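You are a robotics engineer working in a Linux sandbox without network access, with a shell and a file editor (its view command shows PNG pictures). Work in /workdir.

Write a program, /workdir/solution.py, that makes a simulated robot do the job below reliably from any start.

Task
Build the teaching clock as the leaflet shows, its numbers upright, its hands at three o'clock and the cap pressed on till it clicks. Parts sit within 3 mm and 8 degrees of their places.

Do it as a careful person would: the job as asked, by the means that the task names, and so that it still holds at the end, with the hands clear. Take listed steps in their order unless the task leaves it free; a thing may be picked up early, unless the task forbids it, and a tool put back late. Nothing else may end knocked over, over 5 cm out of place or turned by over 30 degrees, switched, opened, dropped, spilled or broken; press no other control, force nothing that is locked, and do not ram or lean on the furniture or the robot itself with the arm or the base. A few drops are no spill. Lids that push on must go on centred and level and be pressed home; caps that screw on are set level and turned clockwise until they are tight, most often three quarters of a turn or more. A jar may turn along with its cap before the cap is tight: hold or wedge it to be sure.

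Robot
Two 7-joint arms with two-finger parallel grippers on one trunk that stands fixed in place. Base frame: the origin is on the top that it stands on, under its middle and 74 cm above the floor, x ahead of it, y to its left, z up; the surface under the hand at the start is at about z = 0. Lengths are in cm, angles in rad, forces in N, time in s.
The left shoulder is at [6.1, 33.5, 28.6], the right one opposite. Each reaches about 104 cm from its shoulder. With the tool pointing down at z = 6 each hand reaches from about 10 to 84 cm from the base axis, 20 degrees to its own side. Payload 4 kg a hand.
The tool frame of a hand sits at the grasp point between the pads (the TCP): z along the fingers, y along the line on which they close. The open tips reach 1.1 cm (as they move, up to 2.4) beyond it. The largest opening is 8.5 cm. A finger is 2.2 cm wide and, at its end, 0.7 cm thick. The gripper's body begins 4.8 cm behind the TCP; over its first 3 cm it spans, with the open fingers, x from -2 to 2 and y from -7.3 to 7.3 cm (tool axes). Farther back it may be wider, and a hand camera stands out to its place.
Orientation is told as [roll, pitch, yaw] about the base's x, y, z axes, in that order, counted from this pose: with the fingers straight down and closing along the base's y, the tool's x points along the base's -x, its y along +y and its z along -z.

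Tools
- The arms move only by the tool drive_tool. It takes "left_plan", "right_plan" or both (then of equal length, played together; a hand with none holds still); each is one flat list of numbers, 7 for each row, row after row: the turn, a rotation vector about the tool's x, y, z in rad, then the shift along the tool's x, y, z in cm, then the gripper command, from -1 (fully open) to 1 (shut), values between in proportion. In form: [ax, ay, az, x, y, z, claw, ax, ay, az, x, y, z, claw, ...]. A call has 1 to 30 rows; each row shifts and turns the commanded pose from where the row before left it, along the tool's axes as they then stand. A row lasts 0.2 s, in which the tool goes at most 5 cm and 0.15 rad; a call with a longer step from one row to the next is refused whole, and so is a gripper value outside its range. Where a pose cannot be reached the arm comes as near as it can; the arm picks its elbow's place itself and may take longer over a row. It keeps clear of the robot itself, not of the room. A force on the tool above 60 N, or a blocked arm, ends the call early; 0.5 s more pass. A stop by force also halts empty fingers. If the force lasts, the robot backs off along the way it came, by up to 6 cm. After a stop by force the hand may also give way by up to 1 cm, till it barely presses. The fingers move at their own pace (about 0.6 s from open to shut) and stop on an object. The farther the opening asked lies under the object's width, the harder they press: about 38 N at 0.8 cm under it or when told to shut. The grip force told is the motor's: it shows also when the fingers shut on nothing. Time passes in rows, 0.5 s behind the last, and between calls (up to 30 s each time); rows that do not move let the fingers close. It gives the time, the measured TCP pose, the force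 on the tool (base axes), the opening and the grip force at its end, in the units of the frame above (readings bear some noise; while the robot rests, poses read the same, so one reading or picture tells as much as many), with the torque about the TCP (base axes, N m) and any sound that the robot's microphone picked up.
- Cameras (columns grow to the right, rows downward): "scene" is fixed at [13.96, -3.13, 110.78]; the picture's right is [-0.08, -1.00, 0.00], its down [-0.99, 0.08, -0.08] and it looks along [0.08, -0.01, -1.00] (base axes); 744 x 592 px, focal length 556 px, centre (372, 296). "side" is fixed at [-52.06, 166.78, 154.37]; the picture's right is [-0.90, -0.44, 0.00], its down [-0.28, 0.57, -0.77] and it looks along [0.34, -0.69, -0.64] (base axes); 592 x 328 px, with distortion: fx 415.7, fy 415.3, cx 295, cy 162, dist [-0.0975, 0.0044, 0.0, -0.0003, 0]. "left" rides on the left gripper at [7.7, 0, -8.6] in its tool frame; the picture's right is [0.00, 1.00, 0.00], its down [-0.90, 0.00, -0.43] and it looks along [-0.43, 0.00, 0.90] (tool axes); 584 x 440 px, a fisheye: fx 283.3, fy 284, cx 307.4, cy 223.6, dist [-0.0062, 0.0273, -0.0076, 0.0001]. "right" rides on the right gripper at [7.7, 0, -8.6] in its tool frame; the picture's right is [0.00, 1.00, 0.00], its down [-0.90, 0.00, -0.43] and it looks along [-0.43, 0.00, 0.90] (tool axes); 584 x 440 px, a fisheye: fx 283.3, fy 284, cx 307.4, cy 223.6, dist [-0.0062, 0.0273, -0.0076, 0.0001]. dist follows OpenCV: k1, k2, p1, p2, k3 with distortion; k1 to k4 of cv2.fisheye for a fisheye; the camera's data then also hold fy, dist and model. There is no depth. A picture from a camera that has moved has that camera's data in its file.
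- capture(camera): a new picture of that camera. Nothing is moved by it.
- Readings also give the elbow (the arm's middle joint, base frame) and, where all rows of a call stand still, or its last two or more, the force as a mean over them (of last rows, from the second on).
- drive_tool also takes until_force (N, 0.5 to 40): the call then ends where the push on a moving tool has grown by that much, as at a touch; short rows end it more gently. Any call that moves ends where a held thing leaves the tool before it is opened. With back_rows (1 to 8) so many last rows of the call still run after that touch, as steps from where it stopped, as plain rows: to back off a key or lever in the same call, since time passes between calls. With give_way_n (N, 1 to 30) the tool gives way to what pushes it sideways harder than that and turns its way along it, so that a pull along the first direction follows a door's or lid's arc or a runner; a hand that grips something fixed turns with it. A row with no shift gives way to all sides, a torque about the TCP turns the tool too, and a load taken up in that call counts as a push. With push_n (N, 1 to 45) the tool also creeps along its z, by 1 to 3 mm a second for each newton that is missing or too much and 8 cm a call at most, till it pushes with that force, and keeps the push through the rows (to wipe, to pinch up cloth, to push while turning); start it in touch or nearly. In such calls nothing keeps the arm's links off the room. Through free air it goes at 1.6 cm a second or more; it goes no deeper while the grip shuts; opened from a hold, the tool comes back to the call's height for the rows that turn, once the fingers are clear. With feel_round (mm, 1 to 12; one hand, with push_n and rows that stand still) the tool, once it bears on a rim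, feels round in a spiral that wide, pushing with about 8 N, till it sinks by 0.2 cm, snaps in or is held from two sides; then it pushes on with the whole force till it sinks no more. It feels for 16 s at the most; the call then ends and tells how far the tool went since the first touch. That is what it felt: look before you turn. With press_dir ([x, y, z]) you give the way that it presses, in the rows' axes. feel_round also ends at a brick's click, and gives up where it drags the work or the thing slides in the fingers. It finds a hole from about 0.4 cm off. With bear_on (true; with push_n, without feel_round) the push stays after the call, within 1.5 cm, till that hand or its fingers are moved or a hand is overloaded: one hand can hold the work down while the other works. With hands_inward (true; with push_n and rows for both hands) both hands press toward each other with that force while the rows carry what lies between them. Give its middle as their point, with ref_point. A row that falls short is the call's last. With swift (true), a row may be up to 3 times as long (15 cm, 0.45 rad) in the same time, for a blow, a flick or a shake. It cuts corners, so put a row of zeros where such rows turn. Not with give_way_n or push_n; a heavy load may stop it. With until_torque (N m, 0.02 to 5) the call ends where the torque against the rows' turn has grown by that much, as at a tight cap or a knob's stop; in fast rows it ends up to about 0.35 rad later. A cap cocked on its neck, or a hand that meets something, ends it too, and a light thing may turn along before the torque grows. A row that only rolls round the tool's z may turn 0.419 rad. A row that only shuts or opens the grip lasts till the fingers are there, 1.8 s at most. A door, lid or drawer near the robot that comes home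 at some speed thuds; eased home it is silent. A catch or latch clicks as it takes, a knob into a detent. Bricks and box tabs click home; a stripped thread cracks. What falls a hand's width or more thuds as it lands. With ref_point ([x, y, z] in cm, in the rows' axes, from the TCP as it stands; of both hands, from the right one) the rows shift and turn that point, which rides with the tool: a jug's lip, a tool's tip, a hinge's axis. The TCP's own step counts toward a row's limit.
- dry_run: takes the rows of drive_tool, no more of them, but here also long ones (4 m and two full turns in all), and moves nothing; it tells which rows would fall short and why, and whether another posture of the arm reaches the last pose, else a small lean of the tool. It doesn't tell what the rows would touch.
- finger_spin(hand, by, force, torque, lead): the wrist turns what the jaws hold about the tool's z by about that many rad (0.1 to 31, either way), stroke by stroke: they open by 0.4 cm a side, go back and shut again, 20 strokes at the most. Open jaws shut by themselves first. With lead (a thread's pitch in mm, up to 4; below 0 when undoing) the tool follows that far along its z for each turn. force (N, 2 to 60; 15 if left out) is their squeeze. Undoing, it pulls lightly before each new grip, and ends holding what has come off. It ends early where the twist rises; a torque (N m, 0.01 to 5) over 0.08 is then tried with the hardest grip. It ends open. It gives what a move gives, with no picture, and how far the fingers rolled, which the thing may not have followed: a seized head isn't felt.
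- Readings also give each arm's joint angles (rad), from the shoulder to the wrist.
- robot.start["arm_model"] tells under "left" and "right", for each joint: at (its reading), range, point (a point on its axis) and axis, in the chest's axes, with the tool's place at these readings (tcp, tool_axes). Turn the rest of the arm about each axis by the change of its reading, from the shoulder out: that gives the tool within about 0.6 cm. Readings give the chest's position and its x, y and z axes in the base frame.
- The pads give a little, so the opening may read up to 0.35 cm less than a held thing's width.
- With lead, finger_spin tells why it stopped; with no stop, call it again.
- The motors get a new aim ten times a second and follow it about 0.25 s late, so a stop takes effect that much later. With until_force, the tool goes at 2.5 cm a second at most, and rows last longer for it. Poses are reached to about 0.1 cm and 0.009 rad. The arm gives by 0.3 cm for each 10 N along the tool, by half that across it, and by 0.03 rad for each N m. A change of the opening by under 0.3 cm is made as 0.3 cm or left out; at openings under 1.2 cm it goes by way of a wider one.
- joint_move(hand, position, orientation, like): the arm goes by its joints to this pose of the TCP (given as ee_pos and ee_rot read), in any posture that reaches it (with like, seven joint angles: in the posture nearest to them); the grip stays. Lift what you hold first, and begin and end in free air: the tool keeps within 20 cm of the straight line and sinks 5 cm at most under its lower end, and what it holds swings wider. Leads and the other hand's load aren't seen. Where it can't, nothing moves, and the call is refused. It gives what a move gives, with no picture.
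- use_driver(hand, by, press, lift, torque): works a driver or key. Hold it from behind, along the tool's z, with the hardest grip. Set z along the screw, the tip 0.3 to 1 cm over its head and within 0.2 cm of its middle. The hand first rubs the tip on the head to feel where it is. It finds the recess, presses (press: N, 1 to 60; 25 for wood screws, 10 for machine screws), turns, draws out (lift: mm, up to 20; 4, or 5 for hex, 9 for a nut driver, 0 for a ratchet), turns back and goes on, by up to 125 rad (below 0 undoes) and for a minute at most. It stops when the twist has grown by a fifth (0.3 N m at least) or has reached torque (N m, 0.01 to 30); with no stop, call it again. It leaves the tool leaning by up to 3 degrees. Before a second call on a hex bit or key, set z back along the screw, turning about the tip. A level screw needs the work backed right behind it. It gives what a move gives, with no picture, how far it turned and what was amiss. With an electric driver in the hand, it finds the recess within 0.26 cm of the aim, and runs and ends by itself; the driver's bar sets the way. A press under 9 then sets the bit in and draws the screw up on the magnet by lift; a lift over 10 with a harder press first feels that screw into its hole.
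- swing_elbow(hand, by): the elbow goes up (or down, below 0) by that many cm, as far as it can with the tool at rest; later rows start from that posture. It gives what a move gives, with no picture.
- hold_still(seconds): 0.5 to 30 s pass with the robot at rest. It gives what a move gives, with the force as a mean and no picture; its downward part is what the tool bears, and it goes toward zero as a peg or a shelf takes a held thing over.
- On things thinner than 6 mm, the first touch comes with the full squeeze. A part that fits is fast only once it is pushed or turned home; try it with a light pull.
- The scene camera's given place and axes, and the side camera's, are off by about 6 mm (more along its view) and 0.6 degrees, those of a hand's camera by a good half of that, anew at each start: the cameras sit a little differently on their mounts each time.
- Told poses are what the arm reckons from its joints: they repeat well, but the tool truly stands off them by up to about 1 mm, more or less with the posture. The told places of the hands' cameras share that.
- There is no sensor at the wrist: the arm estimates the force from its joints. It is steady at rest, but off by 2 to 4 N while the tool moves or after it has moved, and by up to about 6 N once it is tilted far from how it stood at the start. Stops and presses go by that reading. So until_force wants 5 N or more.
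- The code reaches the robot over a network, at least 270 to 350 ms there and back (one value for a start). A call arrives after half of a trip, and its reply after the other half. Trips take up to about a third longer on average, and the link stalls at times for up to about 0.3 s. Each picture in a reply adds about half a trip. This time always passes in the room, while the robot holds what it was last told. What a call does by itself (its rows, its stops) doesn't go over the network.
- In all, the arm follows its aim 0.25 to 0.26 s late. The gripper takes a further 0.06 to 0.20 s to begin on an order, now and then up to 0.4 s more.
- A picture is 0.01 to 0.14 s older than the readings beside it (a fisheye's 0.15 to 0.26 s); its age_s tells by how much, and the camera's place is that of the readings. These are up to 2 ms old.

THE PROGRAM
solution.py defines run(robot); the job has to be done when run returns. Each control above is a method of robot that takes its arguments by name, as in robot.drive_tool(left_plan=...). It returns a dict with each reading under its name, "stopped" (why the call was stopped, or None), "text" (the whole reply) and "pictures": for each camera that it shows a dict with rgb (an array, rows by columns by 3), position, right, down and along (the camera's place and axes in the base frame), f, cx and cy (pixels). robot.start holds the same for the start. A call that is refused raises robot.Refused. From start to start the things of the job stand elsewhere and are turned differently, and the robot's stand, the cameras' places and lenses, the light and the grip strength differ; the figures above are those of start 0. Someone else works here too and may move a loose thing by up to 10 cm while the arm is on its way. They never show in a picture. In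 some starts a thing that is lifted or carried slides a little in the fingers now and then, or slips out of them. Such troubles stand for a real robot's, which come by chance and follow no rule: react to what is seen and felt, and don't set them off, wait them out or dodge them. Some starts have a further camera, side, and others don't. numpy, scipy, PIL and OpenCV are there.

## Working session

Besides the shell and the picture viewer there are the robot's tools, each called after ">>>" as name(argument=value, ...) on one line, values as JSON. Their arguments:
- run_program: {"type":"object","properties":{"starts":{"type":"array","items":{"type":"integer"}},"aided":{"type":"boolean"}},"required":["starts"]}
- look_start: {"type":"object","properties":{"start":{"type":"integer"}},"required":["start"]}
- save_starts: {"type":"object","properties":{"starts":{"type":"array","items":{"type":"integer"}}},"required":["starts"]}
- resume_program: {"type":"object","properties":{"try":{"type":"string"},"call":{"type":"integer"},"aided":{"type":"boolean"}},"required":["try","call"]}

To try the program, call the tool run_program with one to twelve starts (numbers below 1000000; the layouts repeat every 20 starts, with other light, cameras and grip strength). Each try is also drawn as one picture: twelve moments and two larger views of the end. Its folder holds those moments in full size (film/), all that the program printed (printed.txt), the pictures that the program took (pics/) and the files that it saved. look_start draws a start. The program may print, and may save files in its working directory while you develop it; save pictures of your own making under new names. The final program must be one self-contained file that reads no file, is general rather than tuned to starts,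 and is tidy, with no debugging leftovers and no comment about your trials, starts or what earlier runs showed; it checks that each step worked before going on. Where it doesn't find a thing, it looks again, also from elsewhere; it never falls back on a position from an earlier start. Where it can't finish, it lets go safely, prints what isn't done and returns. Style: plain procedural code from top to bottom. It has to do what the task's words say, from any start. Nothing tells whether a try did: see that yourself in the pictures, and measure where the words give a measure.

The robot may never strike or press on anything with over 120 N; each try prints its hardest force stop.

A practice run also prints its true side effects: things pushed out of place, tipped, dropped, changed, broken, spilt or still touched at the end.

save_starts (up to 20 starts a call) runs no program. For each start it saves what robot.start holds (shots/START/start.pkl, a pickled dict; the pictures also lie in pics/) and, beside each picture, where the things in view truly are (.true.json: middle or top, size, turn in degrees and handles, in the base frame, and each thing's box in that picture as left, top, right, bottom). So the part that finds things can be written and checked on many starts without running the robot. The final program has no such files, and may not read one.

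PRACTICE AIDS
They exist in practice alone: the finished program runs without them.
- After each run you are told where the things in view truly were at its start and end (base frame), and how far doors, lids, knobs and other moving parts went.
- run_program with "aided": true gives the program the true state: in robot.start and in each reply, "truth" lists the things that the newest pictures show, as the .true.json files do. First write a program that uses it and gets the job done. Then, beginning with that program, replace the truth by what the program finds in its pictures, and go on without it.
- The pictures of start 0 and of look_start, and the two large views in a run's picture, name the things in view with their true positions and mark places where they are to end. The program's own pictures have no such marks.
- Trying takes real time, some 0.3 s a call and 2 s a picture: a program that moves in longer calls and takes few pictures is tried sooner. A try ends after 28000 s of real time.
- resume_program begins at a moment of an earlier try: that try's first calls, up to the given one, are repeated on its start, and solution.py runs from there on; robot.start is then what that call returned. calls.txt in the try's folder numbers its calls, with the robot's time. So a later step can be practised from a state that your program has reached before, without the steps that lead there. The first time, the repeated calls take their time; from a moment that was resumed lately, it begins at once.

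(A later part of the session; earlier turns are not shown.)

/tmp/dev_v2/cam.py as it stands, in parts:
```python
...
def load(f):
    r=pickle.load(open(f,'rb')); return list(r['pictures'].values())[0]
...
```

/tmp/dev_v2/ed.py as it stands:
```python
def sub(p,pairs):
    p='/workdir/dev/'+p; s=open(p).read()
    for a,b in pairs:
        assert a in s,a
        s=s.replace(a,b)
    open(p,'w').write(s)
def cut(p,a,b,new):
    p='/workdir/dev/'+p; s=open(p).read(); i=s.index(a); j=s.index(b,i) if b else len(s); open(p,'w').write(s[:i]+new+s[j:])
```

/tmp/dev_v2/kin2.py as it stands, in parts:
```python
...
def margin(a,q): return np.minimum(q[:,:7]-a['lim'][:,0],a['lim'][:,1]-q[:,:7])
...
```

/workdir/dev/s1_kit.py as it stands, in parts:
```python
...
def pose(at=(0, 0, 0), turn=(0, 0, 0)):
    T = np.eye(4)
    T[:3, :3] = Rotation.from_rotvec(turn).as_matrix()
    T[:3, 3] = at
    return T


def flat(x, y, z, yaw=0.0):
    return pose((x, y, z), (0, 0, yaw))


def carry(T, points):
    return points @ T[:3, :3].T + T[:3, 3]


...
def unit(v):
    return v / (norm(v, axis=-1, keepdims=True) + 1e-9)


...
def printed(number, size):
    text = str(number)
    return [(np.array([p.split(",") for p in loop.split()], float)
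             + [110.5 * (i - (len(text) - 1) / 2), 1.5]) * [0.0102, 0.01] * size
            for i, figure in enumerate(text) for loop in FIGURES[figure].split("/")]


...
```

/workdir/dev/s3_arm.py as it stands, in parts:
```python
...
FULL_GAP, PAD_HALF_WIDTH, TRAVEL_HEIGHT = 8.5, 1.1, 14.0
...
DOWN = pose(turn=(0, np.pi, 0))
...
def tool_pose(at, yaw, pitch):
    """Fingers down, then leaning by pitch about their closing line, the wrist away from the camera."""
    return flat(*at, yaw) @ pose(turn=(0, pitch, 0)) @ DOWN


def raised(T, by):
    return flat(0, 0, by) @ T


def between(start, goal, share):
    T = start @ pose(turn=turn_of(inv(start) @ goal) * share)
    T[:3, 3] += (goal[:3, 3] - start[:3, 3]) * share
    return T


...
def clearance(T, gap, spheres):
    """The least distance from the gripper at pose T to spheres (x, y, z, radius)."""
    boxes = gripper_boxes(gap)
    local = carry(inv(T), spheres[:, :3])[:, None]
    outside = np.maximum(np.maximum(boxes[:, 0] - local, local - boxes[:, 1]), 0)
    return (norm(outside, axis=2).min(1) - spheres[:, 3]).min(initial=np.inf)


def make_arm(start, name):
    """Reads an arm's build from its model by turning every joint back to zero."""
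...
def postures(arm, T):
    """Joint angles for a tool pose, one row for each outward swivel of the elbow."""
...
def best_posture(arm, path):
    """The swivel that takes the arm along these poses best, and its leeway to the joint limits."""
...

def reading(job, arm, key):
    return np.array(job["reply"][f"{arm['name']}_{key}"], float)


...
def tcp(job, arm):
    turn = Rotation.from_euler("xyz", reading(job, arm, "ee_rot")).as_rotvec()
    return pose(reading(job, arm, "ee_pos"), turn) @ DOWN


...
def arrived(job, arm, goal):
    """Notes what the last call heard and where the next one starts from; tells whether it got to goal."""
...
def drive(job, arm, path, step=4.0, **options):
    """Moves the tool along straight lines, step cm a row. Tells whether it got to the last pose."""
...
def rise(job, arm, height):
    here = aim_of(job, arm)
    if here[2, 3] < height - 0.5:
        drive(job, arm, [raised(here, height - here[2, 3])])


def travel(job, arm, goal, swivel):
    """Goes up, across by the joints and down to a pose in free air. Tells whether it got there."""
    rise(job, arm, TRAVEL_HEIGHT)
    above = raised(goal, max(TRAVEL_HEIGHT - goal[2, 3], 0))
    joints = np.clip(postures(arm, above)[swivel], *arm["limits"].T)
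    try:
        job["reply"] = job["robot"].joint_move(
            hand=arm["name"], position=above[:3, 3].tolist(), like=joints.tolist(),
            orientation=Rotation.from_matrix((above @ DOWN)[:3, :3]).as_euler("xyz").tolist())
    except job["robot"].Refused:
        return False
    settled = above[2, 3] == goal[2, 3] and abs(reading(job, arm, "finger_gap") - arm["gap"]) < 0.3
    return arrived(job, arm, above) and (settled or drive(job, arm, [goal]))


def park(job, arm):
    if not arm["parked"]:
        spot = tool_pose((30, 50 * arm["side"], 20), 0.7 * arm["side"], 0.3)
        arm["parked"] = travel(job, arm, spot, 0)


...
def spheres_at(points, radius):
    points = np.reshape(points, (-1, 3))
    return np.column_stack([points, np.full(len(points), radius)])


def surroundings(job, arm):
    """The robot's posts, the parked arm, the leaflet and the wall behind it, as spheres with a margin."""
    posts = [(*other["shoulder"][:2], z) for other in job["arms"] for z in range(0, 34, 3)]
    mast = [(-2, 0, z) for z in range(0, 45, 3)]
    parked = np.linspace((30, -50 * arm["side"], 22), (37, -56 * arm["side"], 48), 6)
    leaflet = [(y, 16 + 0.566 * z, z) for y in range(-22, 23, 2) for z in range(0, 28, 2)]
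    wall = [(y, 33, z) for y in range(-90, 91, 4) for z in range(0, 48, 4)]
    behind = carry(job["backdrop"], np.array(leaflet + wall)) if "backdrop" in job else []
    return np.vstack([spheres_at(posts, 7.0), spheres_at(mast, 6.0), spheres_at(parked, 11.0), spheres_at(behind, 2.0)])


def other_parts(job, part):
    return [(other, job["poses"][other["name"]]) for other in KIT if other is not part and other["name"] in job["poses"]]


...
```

```bash
cd /workdir; cat dev/hooks.py; cat dev/rp.py; cat dev/ed.py; cat dev/ev.sh; cat dev/lg.sh; ls runs
```

```text
# ================================================================ dev hooks
import pickle, time, sys, traceback
np.set_printoptions(precision=2, suppress=True, linewidth=200)
LOG = []
DEV = dict(n=0, truth={}, job=None)
NAMES = ['square','oval','triangle','diamond','pentagon','trapezium','oblong','octagon','half-round','slanted','hexagon','round','hour','spacer','minute','cap']
def _p6(T): return None if T is None else np.r_[T[:3,3], np.degrees(turn_of(T))]
class _Robot:
    def __init__(s, r): s.r = r; s.start = r.start; s.Refused = r.Refused
    def __getattr__(s, k):
        f = getattr(s.r, k)
        def g(**kw):
            DEV['n'] += 1
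            who = '<'.join(fr.name for fr in traceback.extract_stack()[-2:-8:-1] if fr.name not in ('drive','w','_run','run','<module>'))
            try: r = f(**kw)
            except s.r.Refused as e:
                DEV['n'] -= 1; print('   REFUSED', k, who, e); raise
            if k == 'capture':
                job = DEV['job']; c = kw['camera']; arm = [a for a in job['arms'] if a['name'] == c] if job else []
                LOG.append(dict(n=DEV['n'], camera=c, who=who, truth=r.get('truth'), reply={a: b for a, b in job['reply'].items() if a not in ('pictures','truth','arm_model')} if job else None,
                    pic={a: b for a, b in r['pictures'][c].items() if a != 'rgb'}, mount=arm[0]['mount'] if arm else np.eye(4), gains=arm[0]['gains'] if arm else 1.0,
                    face=job and job['face'], poses=job and dict(job['poses']), part=DEV.get('part')))
                print(f"  #{DEV['n']} PIC{len(LOG)} {c} {who}")
            elif k == 'dry_run':
                if 'short' in r['text']: print(f"  #{DEV['n']} dry", r['text'][:300])
            else:
                h = kw.get('hand') or ('left' if 'left_plan' in kw else 'right')
                extra = {a: b for a, b in r.items() if not a.startswith(('left','right','chest','truth','pictures','text','time','stopped'))}
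                print(f"  #{DEV['n']} t{r['time_s']:.0f} {k[:5]} {h[0]} {who[:34]}", np.array(r[h+'_ee_pos']), 'F', np.array(r[h+'_wrist_force']), 'gap', r[h+'_finger_gap'], r[h+'_gripper_force'], *([np.array(r[h+'_joint angles'])] if k == 'joint_move' else []), r['stopped'] or '', extra or '')
                if DEV.get('text') or 'click' in r['text'] or 'thud' in r['text']: print('     TEXT', r['text'][:260].replace('\n', ' | '), '...', r['text'][-200:].replace('\n', ' | '))
            return r
        return g
def _wrap(name, show):
    f = globals().get(name)
    if f is None: return
    def w(*a, **k):
        if a and isinstance(a[0], dict) and 'robot' in a[0]: DEV['job'] = a[0]
        if name == 'install': DEV['part'] = a[1]['name']; print('=====', a[1]['name'])
        r = f(*a, **k); show(r, *a, **k); return r
    globals()[name] = w
_wrap('install', lambda *a: 0)
_wrap('look', lambda *a: 0)
_wrap('find_face', lambda r, job, *a: print('FACE', _p6(job['face'])))
_wrap('scene_view', lambda *a: 0)
_wrap('calibrate_camera', lambda r, job, arm: print('CAL', arm['name'], _p6(arm['mount']), arm['gains'], _p6(job['face'])))
def _pl(p): return p and (p['side'][1][0], p['side'][2], float(p['way'][3]), int(p['swivel']), round(float(p['cost']), 2), round(float(p['opening'] - p['width']), 2))
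def _pm(r, job, part, s, g, grips):
    if traceback.extract_stack()[-3].name == 'install': print('  plan', part['name'], _p6(s), len(r), [_pl(p) for p in r[:2]])
_wrap('plan_moves', _pm)
_wrap('plan_rest', lambda r, job, part, o: print('  REST', part['name'], _p6(job['poses'][part['name']]), _pl(r), r and _p6(r['goal'])))
_wrap('pick', lambda r, *a: print('  pick', 'ok' if r is not None else 'FAILED'))
_wrap('sight_hold', lambda r, view, part, tool, hold: print('  held', _p6(inv(hold) @ r)))
_wrap('seated_pose', lambda r, job, view, part: print('  seated', part['name'], r is not None and _p6(inv(job['face'] @ part['seat']) @ r)[5].round(1)))
_wrap('insert', lambda r, *a: print('  insert', r[0]))
_wrap('calibrate', lambda r, *a: print('  discord', round(r[2], 3)))
_wrap('inspect', lambda r, *a: print('  inspect', r))
_wrap('stray_paint', lambda r, view, part, *a: print('    paint', part['name'], r[:3].round(1).tolist()))
def _mf(r, views, part, spot):
    print('  FALLEN', part['name'], _p6(r[0]), 'tilt', np.degrees(tilt_of(r[0])).round(), round(r[1], 2)); LOG[-1].setdefault('fallen', []).append((part['name'], spot, len(views), r))
_wrap('measure_fallen', _mf)
def _fp(r, view, part, start, doubt, sunk=0.0, **k):
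    who = traceback.extract_stack()[-3].name
    if who in ('sight_hold', 'seated_pose'):
        print('    fit', who, _p6(inv(start) @ r[0]), np.round(r[1:], 2)); LOG[-1].setdefault('fits', []).append((who, part['name'], start, r))
_wrap('fit_part', _fp)
def _ff(r, view, face, **k):
    if r[0] is None or 'insert' in [f.name for f in traceback.extract_stack()]: print('    face', None if r[0] is None else _p6(inv(face) @ r[0]), len(r[1]['points']))
_wrap('fit_face', _ff)
def _rf(r, job, view, spot, half, target):
    old = LOG[-1]['poses']
    print('    saw', target['name'], _p6(job['poses'].get(target['name'])), {k: str(_p6(v)[[0,1,2,5]]) for k, v in job['poses'].items() if k not in old or norm(old[k][:3,3]-v[:3,3]) > .35})
_wrap('refresh', _rf)
_run = run
def run(robot):
    try: _run(_Robot(robot))
    finally:
        pickle.dump(LOG, open('log.pk', 'wb')); print('cpu', time.process_time()); print(' ' * 1500)
exec(open('/workdir/dev/tv.py').read()); exec(open('/workdir/dev/s3_arm.py').read()); exec(open('/workdir/dev/s4_job.py').read())
import os
PART={p['name']:p for p in KIT}
def p6(T): return None if T is None else np.r_[T[:3,3],np.degrees(turn_of(T))]
class Fake:
    def __init__(s,pic,c): s.d={'pictures':{c:pic}}
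    def capture(s,camera): return s.d
def getlog(run):
    d=glob.glob('/workdir/runs/%s'%run+('' if 'start' in run else '*'))[0]; L=pickle.load(open(d+'/log.pk','rb'))
    F=sorted(f for f in glob.glob(d+'/pics/*.png') if not os.path.basename(f).startswith('000_'))
    assert len(F)==len(L),(len(F),len(L))
    for k,(e,f) in enumerate(zip(L,F)): e['file']=f; e['k']=k+1; e['run']=os.path.basename(d)
    return L
def getview(e):
    pic=dict(e['pic'],rgb=cv2.imread(e['file'])[...,::-1])
    if e['camera']=='scene': return make_view(pic)
    return look(dict(robot=Fake(pic,e['camera']),reply=e['reply']),dict(name=e['camera'],mount=e['mount'],gains=e['gains']))
def show(v,pts=(),mask=True,label=''):
    im=(v['image'].clip(0,1)*255).astype(np.uint8).copy()
    if mask:
        c,_=cv2.findContours((v['free']>.5).astype(np.uint8),cv2.RETR_LIST,cv2.CHAIN_APPROX_NONE); cv2.drawContours(im,c,-1,(255,0,255),1)
    for p in pts: cv2.circle(im,(int(round(p[0])),int(round(p[1]))),1,(0,255,255),-1)
    cv2.putText(im,label,(4,16),0,.5,(255,255,255),1)
    return im

def sub(p,pairs):
    p='/workdir/dev/'+p; s=open(p).read()
    for a,b in pairs:
        assert a in s,a
        s=s.replace(a,b)
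    open(p,'w').write(s)
def cut(p,a,b,new):
    p='/workdir/dev/'+p; s=open(p).read(); i=s.index(a); j=s.index(b,i) if b else len(s); open(p,'w').write(s[:i]+new+s[j:])
#!/bin/sh
# ev.sh RUN : notable events only
for d in /workdir/runs/$1*; do echo "## $(basename $d)"; grep -E "^=====|stopped|FAILED|FALLEN|REST|FACE|face None|REFUSED|heard|insert False|seated .* False|inspect False|Stopped|Traceback|leant|short" $d/printed.txt | awk '/^=====/{h=$0;next}{if(h){print h;h=""};print}' | sed 's/; the commanded pose.*tool got//; s/; the commanded pose is now the measured one//; s/<install//; s/<put_in//; s/stopped in row [0-9]* ([a-z]* hand)://; s/the force on the tool changed by as much as was asked/FORCE/; s/it sank and bears again, or is held from two sides/SANK/; s/the [a-z]* tool went since the first touch/went/; s/  */ /g' | cut -c1-${2:-150}; done
#!/bin/sh
# lg.sh RUN 'part regex' [lines]
sed -n "/===== $2\$/,\$p" /workdir/runs/$1/printed.txt | grep -v "travel<\|^    face" | sed 's/; the commanded pose.*tool got//; s/; the commanded pose is now the measured one//; s/<install//; s/  */ /g' | cut -c1-170 | head -${3:-30}
002_start5
003_start5
004_start5
005_start16
005_start17
006_start16
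007_start16
008_start0
008_start15
008_start4
008_start9
009_start1
009_start10
009_start11
009_start12
009_start13
009_start14
009_start17
009_start2
009_start3
009_start6
009_start7
009_start8
010_start13
011_start10
011_start11
011_start13
011_start14
011_start3
011_start8
```

```bash
cd /workdir; sed -n '/===== hour hand/,$p' runs/011_start11/printed.txt | cut -c1-260 | head -24; grep -m3 "FACE" runs/011_start11/printed.txt; cat /tmp/t3.py; cat dev/tv.py
```

```text
===== hour hand
  plan hour hand [ 30.38  41.6    0.4    0.     0.   -87.79] 16 [('l', 0, 0.6, 4, 0.6, 1.4), ('l', 0, 0.75, 4, 0.81, 1.4)]
  #275 t557 drive l rise<travel<pick<put_in [33.29  6.17 13.86] F [-1.8  0.3  1.1] gap 5.05 0.1  
  #276 t560 joint l travel<pick<put_in<install [30.41 40.65 13.97] F [-0.2 -0.7  0.5] gap 5.05 0.0 [-0.53  0.98 -1.5   2.35  1.06  1.71  2.99]  
  #277 t561 drive l travel<pick<put_in<install [30.38 40.55  7.23] F [-1.2  0.3  1.7] gap 5.05 0.1  
  #278 PIC62 left look<pick<put_in<install
    saw hour hand [ 30.43  41.67   0.4    0.     0.   -87.84] {}
  #280 t565 drive l pick<put_in<install [30.48 40.65  3.1 ] F [-2.   0.7  2.4] gap 5.05 0.0  
  #281 t567 drive l set_gap<pick<put_in<install [30.48 40.65  3.12] F [-1.8  0.7  2.4] gap 3.59 42.9  
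  pick ok
  #282 t570 drive l transport<put_in<install<build [25.7  20.98  9.34] F [-1.5  0.1  1.1] gap 0.0 30.9 stopped in row 10 (left hand): the held thing left the tool; the commanded pose is now the measured one 
  #283 t571 drive l set_gap<let_go<put_in<install [25.68 20.94  9.33] F [-1.6  0.1  0.9] gap 4.43 0.1  
  #284 t572 drive l let_go<put_in<install<build [25.66 20.96 12.36] F [-0.3 -0.1 -0.7] gap 4.43 0.1  
  #285 t574 drive l rise<travel<look_down<look_at<loca [25.63 20.93 13.97] F [-1.   0.2  0.3] gap 8.48 0.1  
  #286 t577 joint l travel<look_down<look_at<locate<in [31.19 22.03 14.01] F [-2.   0.9  0.5] gap 8.48 0.0 [-0.49  0.7  -1.23  2.07  0.56  1.09  2.1 ]  
  #287 t578 drive l travel<look_down<look_at<locate<in [31.21 22.02 13.74] F [-2.7  0.2  0.9] gap 8.48 0.1  
  #288 PIC63 left look<look_down<look_at<locate<install
    fit seated_pose [ 0.09 -0.02 -0.05  0.1   1.13  1.24] [0.12 0.46]
    fit seated_pose [ 0.14 -0.19 -0.06 -0.61  1.89  3.95] [0.13 0.43]
  seated hour hand False
    saw hour hand [ 23.93  28.88   0.4    0.     0.   165.35] {'hour hand': '[ 23.93  28.88   0.4  165.35]'}
    paint hour hand [[24.4, 28.5], [23.4, 18.5]]
  plan hour hand [ 23.93  28.88   0.4    0.     0.   165.35] 18 [('r', 1, 0.15, 2, -0.54, 1.27), ('r', 0, 0.15, 0, -0.3, 1.27)]
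  #289 t582 joint l travel<park<take_turn<pick<put_in [30.03 50.05 20.03] F [-1.1  0.7  0.9] gap 8.48 0.0 [-1.44  0.66 -1.25  1.86  0.48  1.37  2.45]  
FACE [ 21.98   7.28   0.     0.     0.   -89.85]
exec(open('/workdir/dev/rp.py').read())
def mkjob(s,shift=(0,0)):
    st=pickle.load(open(f'/workdir/shots/{s}/start.pkl','rb'))
    L=json.load(open(f'/workdir/shots/{s}/pics/000_scene.true.json'))['things']
    for f in glob.glob(f'/workdir/shots/{s}/pics/*.true.json'): L=L+json.load(open(f))['things']
    tr=truths(L)
    if 'hexagon' in tr and 'square' in tr: tr['cap']=flat(*(2*tr['hexagon'][:3,3]-tr['square'][:3,3]))
    return dict(reply=st,arms=[make_arm(st,h) for h in('left','right')],face=flat(*shift,0)@tr['teaching'],backdrop=tr['teaching'],poses={p['name']:tr[n] for n,p in zip(NAMES,KIT) if n in tr},failures=defaultdict(float),done=set())
def sim(s,shift=(0,0)):
    job=mkjob(s,shift); out=[];t0=time.time()
    for n,p in zip(NAMES,KIT):
        if p['name'] not in job['poses']: out.append('?'); continue
        T=job['poses'][p['name']]; goal=seat_for(job,p,T)
        P=plan_moves(job,p,T,goal,grips_on(job,p))
        if P: out.append('%s%.2f'%(P[0]['side'][1][0],P[0]['way'][3])+('*' if P[0]['dislike']>1.4 else ''))
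        else: out.append(n[:3].upper()+(':REST' if plan_rest(job,p,True) else ':NONE'))
        job['poses'][p['name']]=goal
    print(s,job['face'][:2,3].round(0),' '.join(out),round(time.time()-t0,1),flush=True)
if __name__=='__main__':
    for s in (0,1,3,8,14,15,18,19): sim(s)
    for s,t in ((8,(23.7,17.1)),(14,(19.8,2.8)),(0,(18,7)),(0,(16,7)),(4,(20,12))):
        sim(s,np.array(t)-mkjob(s)['face'][:2,3])
import sys,pickle,time,json,glob; sys.path.insert(0,'/workdir/dev')
exec(open('/workdir/dev/s1_kit.py').read()); exec(open('/workdir/dev/s2_vision.py').read())
from mont import mont,load
np.set_printoptions(precision=3,suppress=True,linewidth=170)
NAMES=['square','oval','triangle','diamond','pentagon','trapezium','oblong','octagon','half-round','slanted','hexagon','round','hour','spacer','minute','cap']
def truepose(t):
    n=t['name'].split()[0]
    if n=='teaching': return flat(*t['centre'][:2],0,np.radians(t['yaw']))
    p=KIT[NAMES.index(n)]; o=p['outline']; yaw=np.radians(t['yaw']+(90 if n in('hour','minute') else 0))
    return flat(*t['centre'][:2],t['foot_top_z'][0],yaw)@flat(*(-(o.max(0)+o.min(0))/2),0)
def truths(L): return {t['name'].split()[0]:truepose(t) for t in L if t['name'].split()[0] in NAMES+['teaching']}
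def diff(A,B): D=inv(A)@B; return np.r_[B[:3,3]-A[:3,3],np.degrees(turn_of(D))]
def draw(view,part,T,half=60,s=3,sunk=0):
    e=part_edges(view,part,T,.1,sunk); u=project(view,carry(T,np.array([0,0,part['height']/2])))
    M=np.array([[-s,0,half*s+s*u[0]],[0,-s,half*s+s*u[1]]])
    im=cv2.warpAffine((view['image'].clip(0,1)*255).astype(np.uint8),M,(2*half*s,2*half*s),flags=cv2.INTER_CUBIC)
    err=edge_errors(view,e,T)
    for p,w,r in zip(project(view,carry(T,e['points']))@M[:,:2].T+M[:,2],e['weights'],err): cv2.circle(im,(int(round(p[0])),int(round(p[1]))),1,(0,255,255) if w>.2 and abs(r)<w else (255,0,255),-1)
    return im
```

```bash
cd /workdir; cp -r dev /tmp/dev_v3; cat > /tmp/e1.py <<'EOF'
exec(open('/workdir/dev/ed.py').read())
sub('s3_arm.py',[
('''def reading(job, arm, key):''','''def limbs(arm, joints):
    """The tool's pose at these joint angles, and points along the forearm."""
    angles = joints * arm["signs"]
    upper = Rotation.from_euler("ZYZ", angles[:3]).as_matrix()
    fore = upper @ Rotation.from_rotvec((0, angles[3], 0)).as_matrix()
    hand = fore @ Rotation.from_euler("ZYZ", angles[4:]).as_matrix()
    elbow, wrist, tip = arm["shoulder"] + np.cumsum(arm["lengths"][:, None] * np.array([upper, fore, hand])[:, :, 2], 0)
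    return pose(tip, Rotation.from_matrix(hand @ arm["tool"]).as_rotvec()), np.linspace(elbow, wrist, 8)


def reading(job, arm, key):'''),
])
cut('s3_arm.py','def travel(','def park(','''def swing_is_clear(job, arm, stops):
    """Whether gripper and forearm stay in free air while the joints go straight from one stop to the next."""
    behind = backdrop(job)
    for joints in np.linspace(stops[:-1], stops[1:], 12)[2:-1].reshape(-1, 7):
        T, forearm = limbs(arm, joints)
        if (T[2, 3] < TRAVEL_HEIGHT - 5 or clearance(T, arm["gap"], behind) < -1
                or norm(forearm[:, None] - behind[:, :3], axis=2).min(initial=np.inf) < 6.5):
            return False
    return True


def swing(job, arm, T, joints):
    """Goes to a pose by the joints, and backs off if something is in the way. Tells whether it got there."""
    start = tcp(job, arm)
    try:
        job["reply"] = job["robot"].joint_move(
            hand=arm["name"], position=T[:3, 3].tolist(), like=joints.tolist(),
            orientation=Rotation.from_matrix((T @ DOWN)[:3, :3]).as_euler("xyz").tolist())
    except job["robot"].Refused:
        return False
    if arrived(job, arm, T):
        return True
    if job["reply"]["stopped"]:
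        drive(job, arm, [pose(5 * unit(start[:3, 3] - tcp(job, arm)[:3, 3])) @ raised(tcp(job, arm), 3)])
    return False


def travel(job, arm, goal, swivel):
    """Goes up, across (round a corner if need be) and down to a pose in free air. Tells whether it got there."""
    rise(job, arm, TRAVEL_HEIGHT)
    above = raised(goal, max(TRAVEL_HEIGHT - goal[2, 3], 0))
    now, end = reading(job, arm, "joint angles"), np.clip(postures(arm, above)[swivel], *arm["limits"].T)
    halfway = np.clip(postures(arm, raised(between(tcp(job, arm), above, 0.5), 3)), *arm["limits"].T)
    corners = [[], *halfway[:2, None], [np.r_[end[0], now[1:]]], [np.r_[now[0], end[1:]]], *halfway[2:, None]]
    corner = next((corner for corner in corners if swing_is_clear(job, arm, np.array([now, *corner, end]))), None)
    if corner is None or not all(swing(job, arm, limbs(arm, joints)[0], joints) for joints in corner):
        return False
    settled = above[2, 3] == goal[2, 3] and abs(reading(job, arm, "finger_gap") - arm["gap"]) < 0.3
    return swing(job, arm, above, end) and (settled or drive(job, arm, [goal]))


''')
cut('s3_arm.py','def surroundings(','def other_parts(','''def backdrop(job):
    """The leaflet and the wall behind it, which stand behind the face's first place, as spheres with a margin."""
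    leaflet = [(x, 16 + 0.566 * z, z) for x in range(-22, 23, 2) for z in range(0, 28, 2)]
    wall = [(x, 33, z) for x in range(-90, 91, 4) for z in range(0, 48, 4)]
    return spheres_at(carry(job["backdrop"], np.array(leaflet + wall)) if "backdrop" in job else [], 2.0)


def surroundings(job, arm):
    """The robot's posts, the parked arm and the backdrop, as spheres with a margin."""
    posts = [(*other["shoulder"][:2], z) for other in job["arms"] for z in range(0, 34, 3)]
    mast = [(-2, 0, z) for z in range(0, 45, 3)]
    parked = np.linspace((30, -50 * arm["side"], 22), (37, -56 * arm["side"], 48), 6)
    return np.vstack([spheres_at(posts, 7.0), spheres_at(mast, 6.0), spheres_at(parked, 11.0), backdrop(job)])


''')
EOF
python3 /tmp/e1.py; cat > /tmp/t11.py <<'EOF'
exec(open('/workdir/dev/rp.py').read())
import re
for d in sorted(glob.glob('/workdir/runs/011*')):
    s=int(d.split('start')[1]); st=pickle.load(open(f'/workdir/shots/{s}/start.pkl','rb'))
    arms={h[0]:make_arm(st,h) for h in('left','right')}
    txt=open(d+'/printed.txt').read()
    f=[float(x) for x in re.search(r'FACE \[(.*?)\]',txt).group(1).split()]
    job=dict(backdrop=flat(f[0],f[1],0,np.radians(f[5])),arms=list(arms.values()))
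    B=backdrop(job); last={h[0]:np.array(st[h+'_joint angles']) for h in('left','right')}
    res=[];err=[]
    for l in txt.split('\n'):
        m=re.match(r'\s+#(\d+) t\d+ joint (\w) .*?\[(.*?)\] F \[(.*?)\] gap \S+ \S+ \[(.*?)\](.*)',l)
        if not m: continue
        a=arms[m[2]]; q=np.array(m[5].split(),float); p=np.array(m[3].split(),float)
        err.append(norm(limbs(a,q)[0][:3,3]-p))
        L=[limbs(a,x) for x in np.linspace(last[m[2]],q,12)[2:-1]]
        res.append((min(norm(fa[:,None]-B[:,:3],axis=2).min() for T,fa in L),min(clearance(T,8.5,B) for T,fa in L),min(T[2,3] for T,fa in L),int(m[1]),len(m[6].strip())>0))
        last[m[2]]=q
    res=np.array(res); print(s,len(res),'fk err',np.max(err).round(2)); 
    print(res[np.argsort(res[:,0])[:3]].round(1).tolist()); print(res[np.argsort(res[:,1])[:3]].round(1).tolist()); print(res[np.argsort(res[:,2])[:3]].round(1).tolist())
EOF
python3 /tmp/t11.py; sed -n '/#289 /,$p' runs/011_start11/printed.txt | cut -c1-300 | head -8
```

```text
10 52 fk err 1.86
[[5.0, -2.0, 16.6, 19.0, 0.0], [7.6, 0.2, 13.8, 58.0, 0.0], [9.8, 2.3, 13.8, 44.0, 0.0]]
[[5.0, -2.0, 16.6, 19.0, 0.0], [7.6, 0.2, 13.8, 58.0, 0.0], [9.8, 2.3, 13.8, 44.0, 0.0]]
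[[20.7, 11.4, 12.4, 136.0, 0.0], [25.4, 11.4, 12.5, 33.0, 0.0], [24.7, 16.7, 12.9, 119.0, 0.0]]
11 74 fk err 1.92
[[0.8, -2.0, 14.9, 291.0, 1.0], [0.9, -2.0, 14.8, 292.0, 1.0], [0.9, -2.0, 14.7, 293.0, 1.0]]
[[3.1, -2.0, 14.6, 57.0, 0.0], [3.0, -2.0, 13.8, 53.0, 0.0], [0.9, -2.0, 14.8, 292.0, 1.0]]
[[20.6, 7.7, 12.1, 276.0, 0.0], [15.8, 7.6, 12.1, 286.0, 0.0], [19.0, 10.2, 12.3, 246.0, 0.0]]
13 53 fk err 1.7
[[8.7, 1.0, 16.5, 19.0, 0.0], [11.6, 4.3, 13.6, 44.0, 0.0], [12.5, 4.7, 13.8, 301.0, 0.0]]
[[8.7, 1.0, 16.5, 19.0, 0.0], [15.7, 3.6, 20.0, 1.0, 0.0], [14.5, 4.2, 16.4, 2.0, 0.0]]
[[25.1, 16.7, 12.6, 107.0, 0.0], [26.0, 11.5, 12.6, 33.0, 0.0], [21.3, 9.6, 12.9, 25.0, 0.0]]
14 58 fk err 1.79
[[7.0, -2.0, 14.1, 143.0, 0.0], [7.0, -2.0, 13.5, 129.0, 0.0], [7.8, -0.0, 16.3, 19.0, 0.0]]
[[7.0, -2.0, 14.1, 143.0, 0.0], [7.0, -2.0, 13.5, 129.0, 0.0], [7.8, -0.0, 16.3, 19.0, 0.0]]
[[24.6, 10.9, 12.6, 33.0, 0.0], [22.5, 12.7, 12.6, 158.0, 0.0], [22.4, 9.4, 12.9, 10.0, 0.0]]
3 63 fk err 1.85
[[8.4, 0.7, 16.5, 19.0, 0.0], [10.0, 0.9, 12.6, 2.0, 0.0], [10.6, 3.4, 14.7, 69.0, 0.0]]
[[8.4, 0.7, 16.5, 19.0, 0.0], [10.0, 0.9, 12.6, 2.0, 0.0], [11.1, 2.3, 13.2, 61.0, 0.0]]
[[23.1, 13.2, 12.4, 162.0, 0.0], [10.0, 0.9, 12.6, 2.0, 0.0], [24.1, 10.7, 12.6, 33.0, 0.0]]
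8 51 fk err 1.65
[[6.8, -1.1, 16.5, 19.0, 0.0], [10.9, 3.7, 13.9, 44.0, 0.0], [12.7, 5.7, 14.1, 281.0, 0.0]]
[[6.8, -1.1, 16.5, 19.0, 0.0], [10.9, 3.7, 13.9, 44.0, 0.0], [12.7, 5.7, 14.1, 281.0, 0.0]]
[[26.0, 11.7, 12.7, 33.0, 0.0], [22.5, 9.9, 12.9, 10.0, 0.0], [25.3, 9.8, 13.0, 29.0, 0.0]]
  #289 t582 joint l travel<park<take_turn<pick<put_in [30.03 50.05 20.03] F [-1.1  0.7  0.9] gap 8.48 0.0 [-1.44  0.66 -1.25  1.86  0.48  1.37  2.45]  
  #290 t587 joint r travel<pick<put_in<install [ 44.96 -24.88  16.17] F [-1.2  0.8 -1.1] gap 4.32 0.1 [-0.56  0.87 -1.11  1.61  0.48  1.31  2.02] stopped (right hand): the arm was blocked (forearm on something outside); the commanded pose is now the measured one {'the right forearm leant on somethin
  pick FAILED
  plan hour hand [ 23.93  28.88   0.4    0.     0.   165.35] 17 [('r', 0, 0.15, 0, -0.33, 1.27), ('r', 1, -0.0, 2, -0.18, 1.16)]
  #291 t590 joint r travel<pick<put_in<install [ 46.85 -19.07  15.79] F [ 0.5 -0.5 -2.6] gap 4.32 0.1 [-0.37  0.89 -1.09  1.53  0.53  1.32  1.54] stopped (right hand): the arm was blocked; the commanded pose is now the measured one {'the right forearm leant on something, up to 25 N': '', 'hardest pr
  pick FAILED
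  plan hour hand [ 23.93  28.88   0.4    0.     0.   165.35] 16 [('r', 1, -0.0, 2, -0.22, 1.16), ('r', 1, 0.3, 4, -0.17, 1.4)]
  #292 t592 joint r travel<pick<put_in<install [ 46.8  -19.16  15.79] F [ 0.3  1.4 -2. ] gap 4.32 0.1 [-0.37  0.89 -1.09  1.54  0.53  1.32  1.53] stopped (right hand): the arm was blocked (forearm on something outside); the commanded pose is now the measured one {'the right forearm leant on somethin
```

```bash
cd /workdir; cat > /tmp/t11.py <<'EOF'
exec(open('/workdir/dev/rp.py').read())
import re
for d in sorted(glob.glob('/workdir/runs/011*')+glob.glob('/workdir/runs/009*')):
    s=int(d.split('start')[1]); st=pickle.load(open(f'/workdir/shots/{s}/start.pkl','rb'))
    arms={h[0]:make_arm(st,h) for h in('left','right')}
    txt=open(d+'/printed.txt').read()
    m=re.search(r'FACE \[(.*?)\]',txt)
    if not m: continue
    f=[float(x) for x in m.group(1).split()]
    job=dict(backdrop=flat(f[0],f[1],0,np.radians(f[-1])),arms=list(arms.values()))
    last={h[0]:np.array(st[h+'_joint angles']) for h in('left','right')}
    res=[];t0=time.time();n=0
    for l in txt.split('\n'):
        m=re.match(r'\s+#(\d+) t\d+ joint (\w) .*?\[(.*?)\] F \[(.*?)\] gap \S+ \S+ \[(.*?)\](.*)',l)
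        if not m: continue
        arm=arms[m[2]]; end=np.array(m[5].split(),float); now=last[m[2]]; n+=1
        if m[6].strip(): continue
        halfway = np.clip(postures(arm, raised(between(limbs(arm,now)[0], limbs(arm,end)[0], 0.5), 3)), *arm["limits"].T)
        corners = [[], *halfway[:2, None], [np.r_[end[0], now[1:]]], [np.r_[now[0], end[1:]]], *halfway[2:, None]]
        k=next((k for k,c in enumerate(corners) if swing_is_clear(job,arm,np.array([now,*c,end]))),None)
        if k!=0: res.append((int(m[1]),m[2],k))
        last[m[2]]=end
    print(os.path.basename(d),n,res,round(time.time()-t0,1))
EOF
python3 /tmp/t11.py
```

```text
011_start10 52 [(19, 'r', 1)] 0.3
011_start11 74 [(19, 'r', 1), (52, 'r', 1), (53, 'l', 1), (57, 'l', 1), (58, 'r', 1), (67, 'l', 1), (71, 'l', 1), (155, 'r', 1)] 0.4
011_start13 53 [] 0.3
011_start14 58 [(129, 'r', 1), (143, 'r', 1)] 0.4
011_start3 63 [] 0.4
011_start8 51 [(19, 'r', 1)] 0.3
```

```bash
cd /workdir; cat > /tmp/t11.py <<'EOF'
exec(open('/workdir/dev/rp.py').read())
import re, collections
rng=np.random.default_rng(0)
for d in sorted(glob.glob('/workdir/runs/011*')):
    s=int(d.split('start')[1]); st=pickle.load(open(f'/workdir/shots/{s}/start.pkl','rb'))
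    arms={h[0]:make_arm(st,h) for h in('left','right')}
    txt=open(d+'/printed.txt').read()
    f=[float(x) for x in re.search(r'FACE \[(.*?)\]',txt).group(1).split()]
    job=dict(backdrop=flat(f[0],f[1],0,np.radians(f[-1])),arms=list(arms.values()))
    Q={'l':[],'r':[]}
    for l in txt.split('\n'):
        m=re.match(r'\s+#(\d+) t\d+ joint (\w) .*?\[(.*?)\] F \[(.*?)\] gap \S+ \S+ \[(.*?)\](.*)',l)
        if m and not m[6].strip(): Q[m[2]].append(np.array(m[5].split(),float))
    # add far targets
    for h in 'lr':
        for _ in range(300):
            T=tool_pose((rng.uniform(12,45),rng.uniform(-50,50),14),rng.uniform(-3,3),rng.uniform(0,.6))
            sw,lee=best_posture(arms[h],[T])
            if lee>.08 and clearance(T,8.5,surroundings(job,arms[h]))>0 and len(Q[h])<70: Q[h].append(postures(arms[h],T)[sw])
    C=collections.Counter()
    for h in 'lr':
      arm=arms[h]
      for _ in range(400):
        now,end=[Q[h][i] for i in rng.integers(len(Q[h]),size=2)]
        halfway = np.clip(postures(arm, raised(between(limbs(arm,now)[0], limbs(arm,end)[0], 0.5), 3)), *arm["limits"].T)
        corners = [[], *halfway[:, None], [np.r_[end[0], now[1:]]], [np.r_[now[0], end[1:]]]]
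        k=next((k for k,c in enumerate(corners) if swing_is_clear(job,arm,np.array([now,*c,end]))),None)
        C[k]+=1
    print(s,dict(C))
EOF
python3 /tmp/t11.py
```

```text
10 {0: 719, 1: 79, 7: 2}
11 {0: 632, 1: 151, 7: 2, 5: 1, None: 7, 2: 1, 8: 2, 6: 2, 4: 1, 3: 1}
13 {0: 732, 1: 65, 4: 1, 2: 2}
14 {0: 725, 1: 71, 6: 1, 7: 1, 4: 2}
3 {0: 752, 1: 48}
8 {0: 752, 1: 48}
```

```bash
cd /workdir; cat > /tmp/e1.py <<'EOF'
exec(open('/workdir/dev/ed.py').read())
cut('s3_arm.py','def swing_is_clear(','def swing(','''def swing_risk(job, arm, *stops):
    """How far gripper or forearm intrude on the room's margins while the joints go straight from stop to stop."""
    behind, margins = backdrop(job), [0]
    for joints in np.linspace(stops[:-1], stops[1:], 12)[2:-1].reshape(-1, 7):
        T, forearm = limbs(arm, joints)
        margins += [T[2, 3] - 9, clearance(T, arm["gap"], behind) + 1,
                    norm(forearm[:, None] - behind[:, :3], axis=2).min(initial=np.inf) - 6.5]
    return -min(margins)


''')
cut('s3_arm.py','    halfway = np.clip(','    settled =','''    if swing_risk(job, arm, now, end) > 0:
        halfway = between(tcp(job, arm), above, 0.5)
        corners = np.vstack([postures(arm, pose((back, 0, 3)) @ halfway) for back in (0, -8)])
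        corner = min(np.clip(corners, *arm["limits"].T), key=lambda corner: swing_risk(job, arm, now, corner, end))
        if swing_risk(job, arm, now, corner, end) > 0.9 or not swing(job, arm, limbs(arm, corner)[0], corner):
            return False
''')
EOF
python3 /tmp/e1.py; python3 - <<'EOF'
s=open('/tmp/t11.py').read()
a=s.index('        halfway ='); b=s.index('        C[k]')
s=s[:a]+'''        k='direct'
        if swing_risk(job,arm,now,end)>0:
            halfway=between(limbs(arm,now)[0], limbs(arm,end)[0], 0.5)
            corners = np.clip(np.vstack([postures(arm, pose((back, 0, 3)) @ halfway) for back in (0, -8)]),*arm['limits'].T)
            r=[swing_risk(job,arm,now,c,end) for c in corners]; k=int(np.argmin(r)) if min(r)<=0 else 'weak' if min(r)<.9 else None
'''+s[b:]
open('/tmp/t11.py','w').write(s)
EOF
python3 /tmp/t11.py
```

```text
10 {'direct': 719, 0: 79, 6: 2}
11 {'direct': 632, 0: 151, 11: 3, 4: 1, 'weak': 2, 6: 3, None: 3, 1: 1, 5: 2, 3: 1, 2: 1}
13 {'direct': 732, 0: 65, 3: 1, 1: 2}
14 {'direct': 725, 0: 71, 5: 1, 6: 1, 3: 2}
3 {'direct': 752, 0: 48}
8 {'direct': 752, 0: 48}
```

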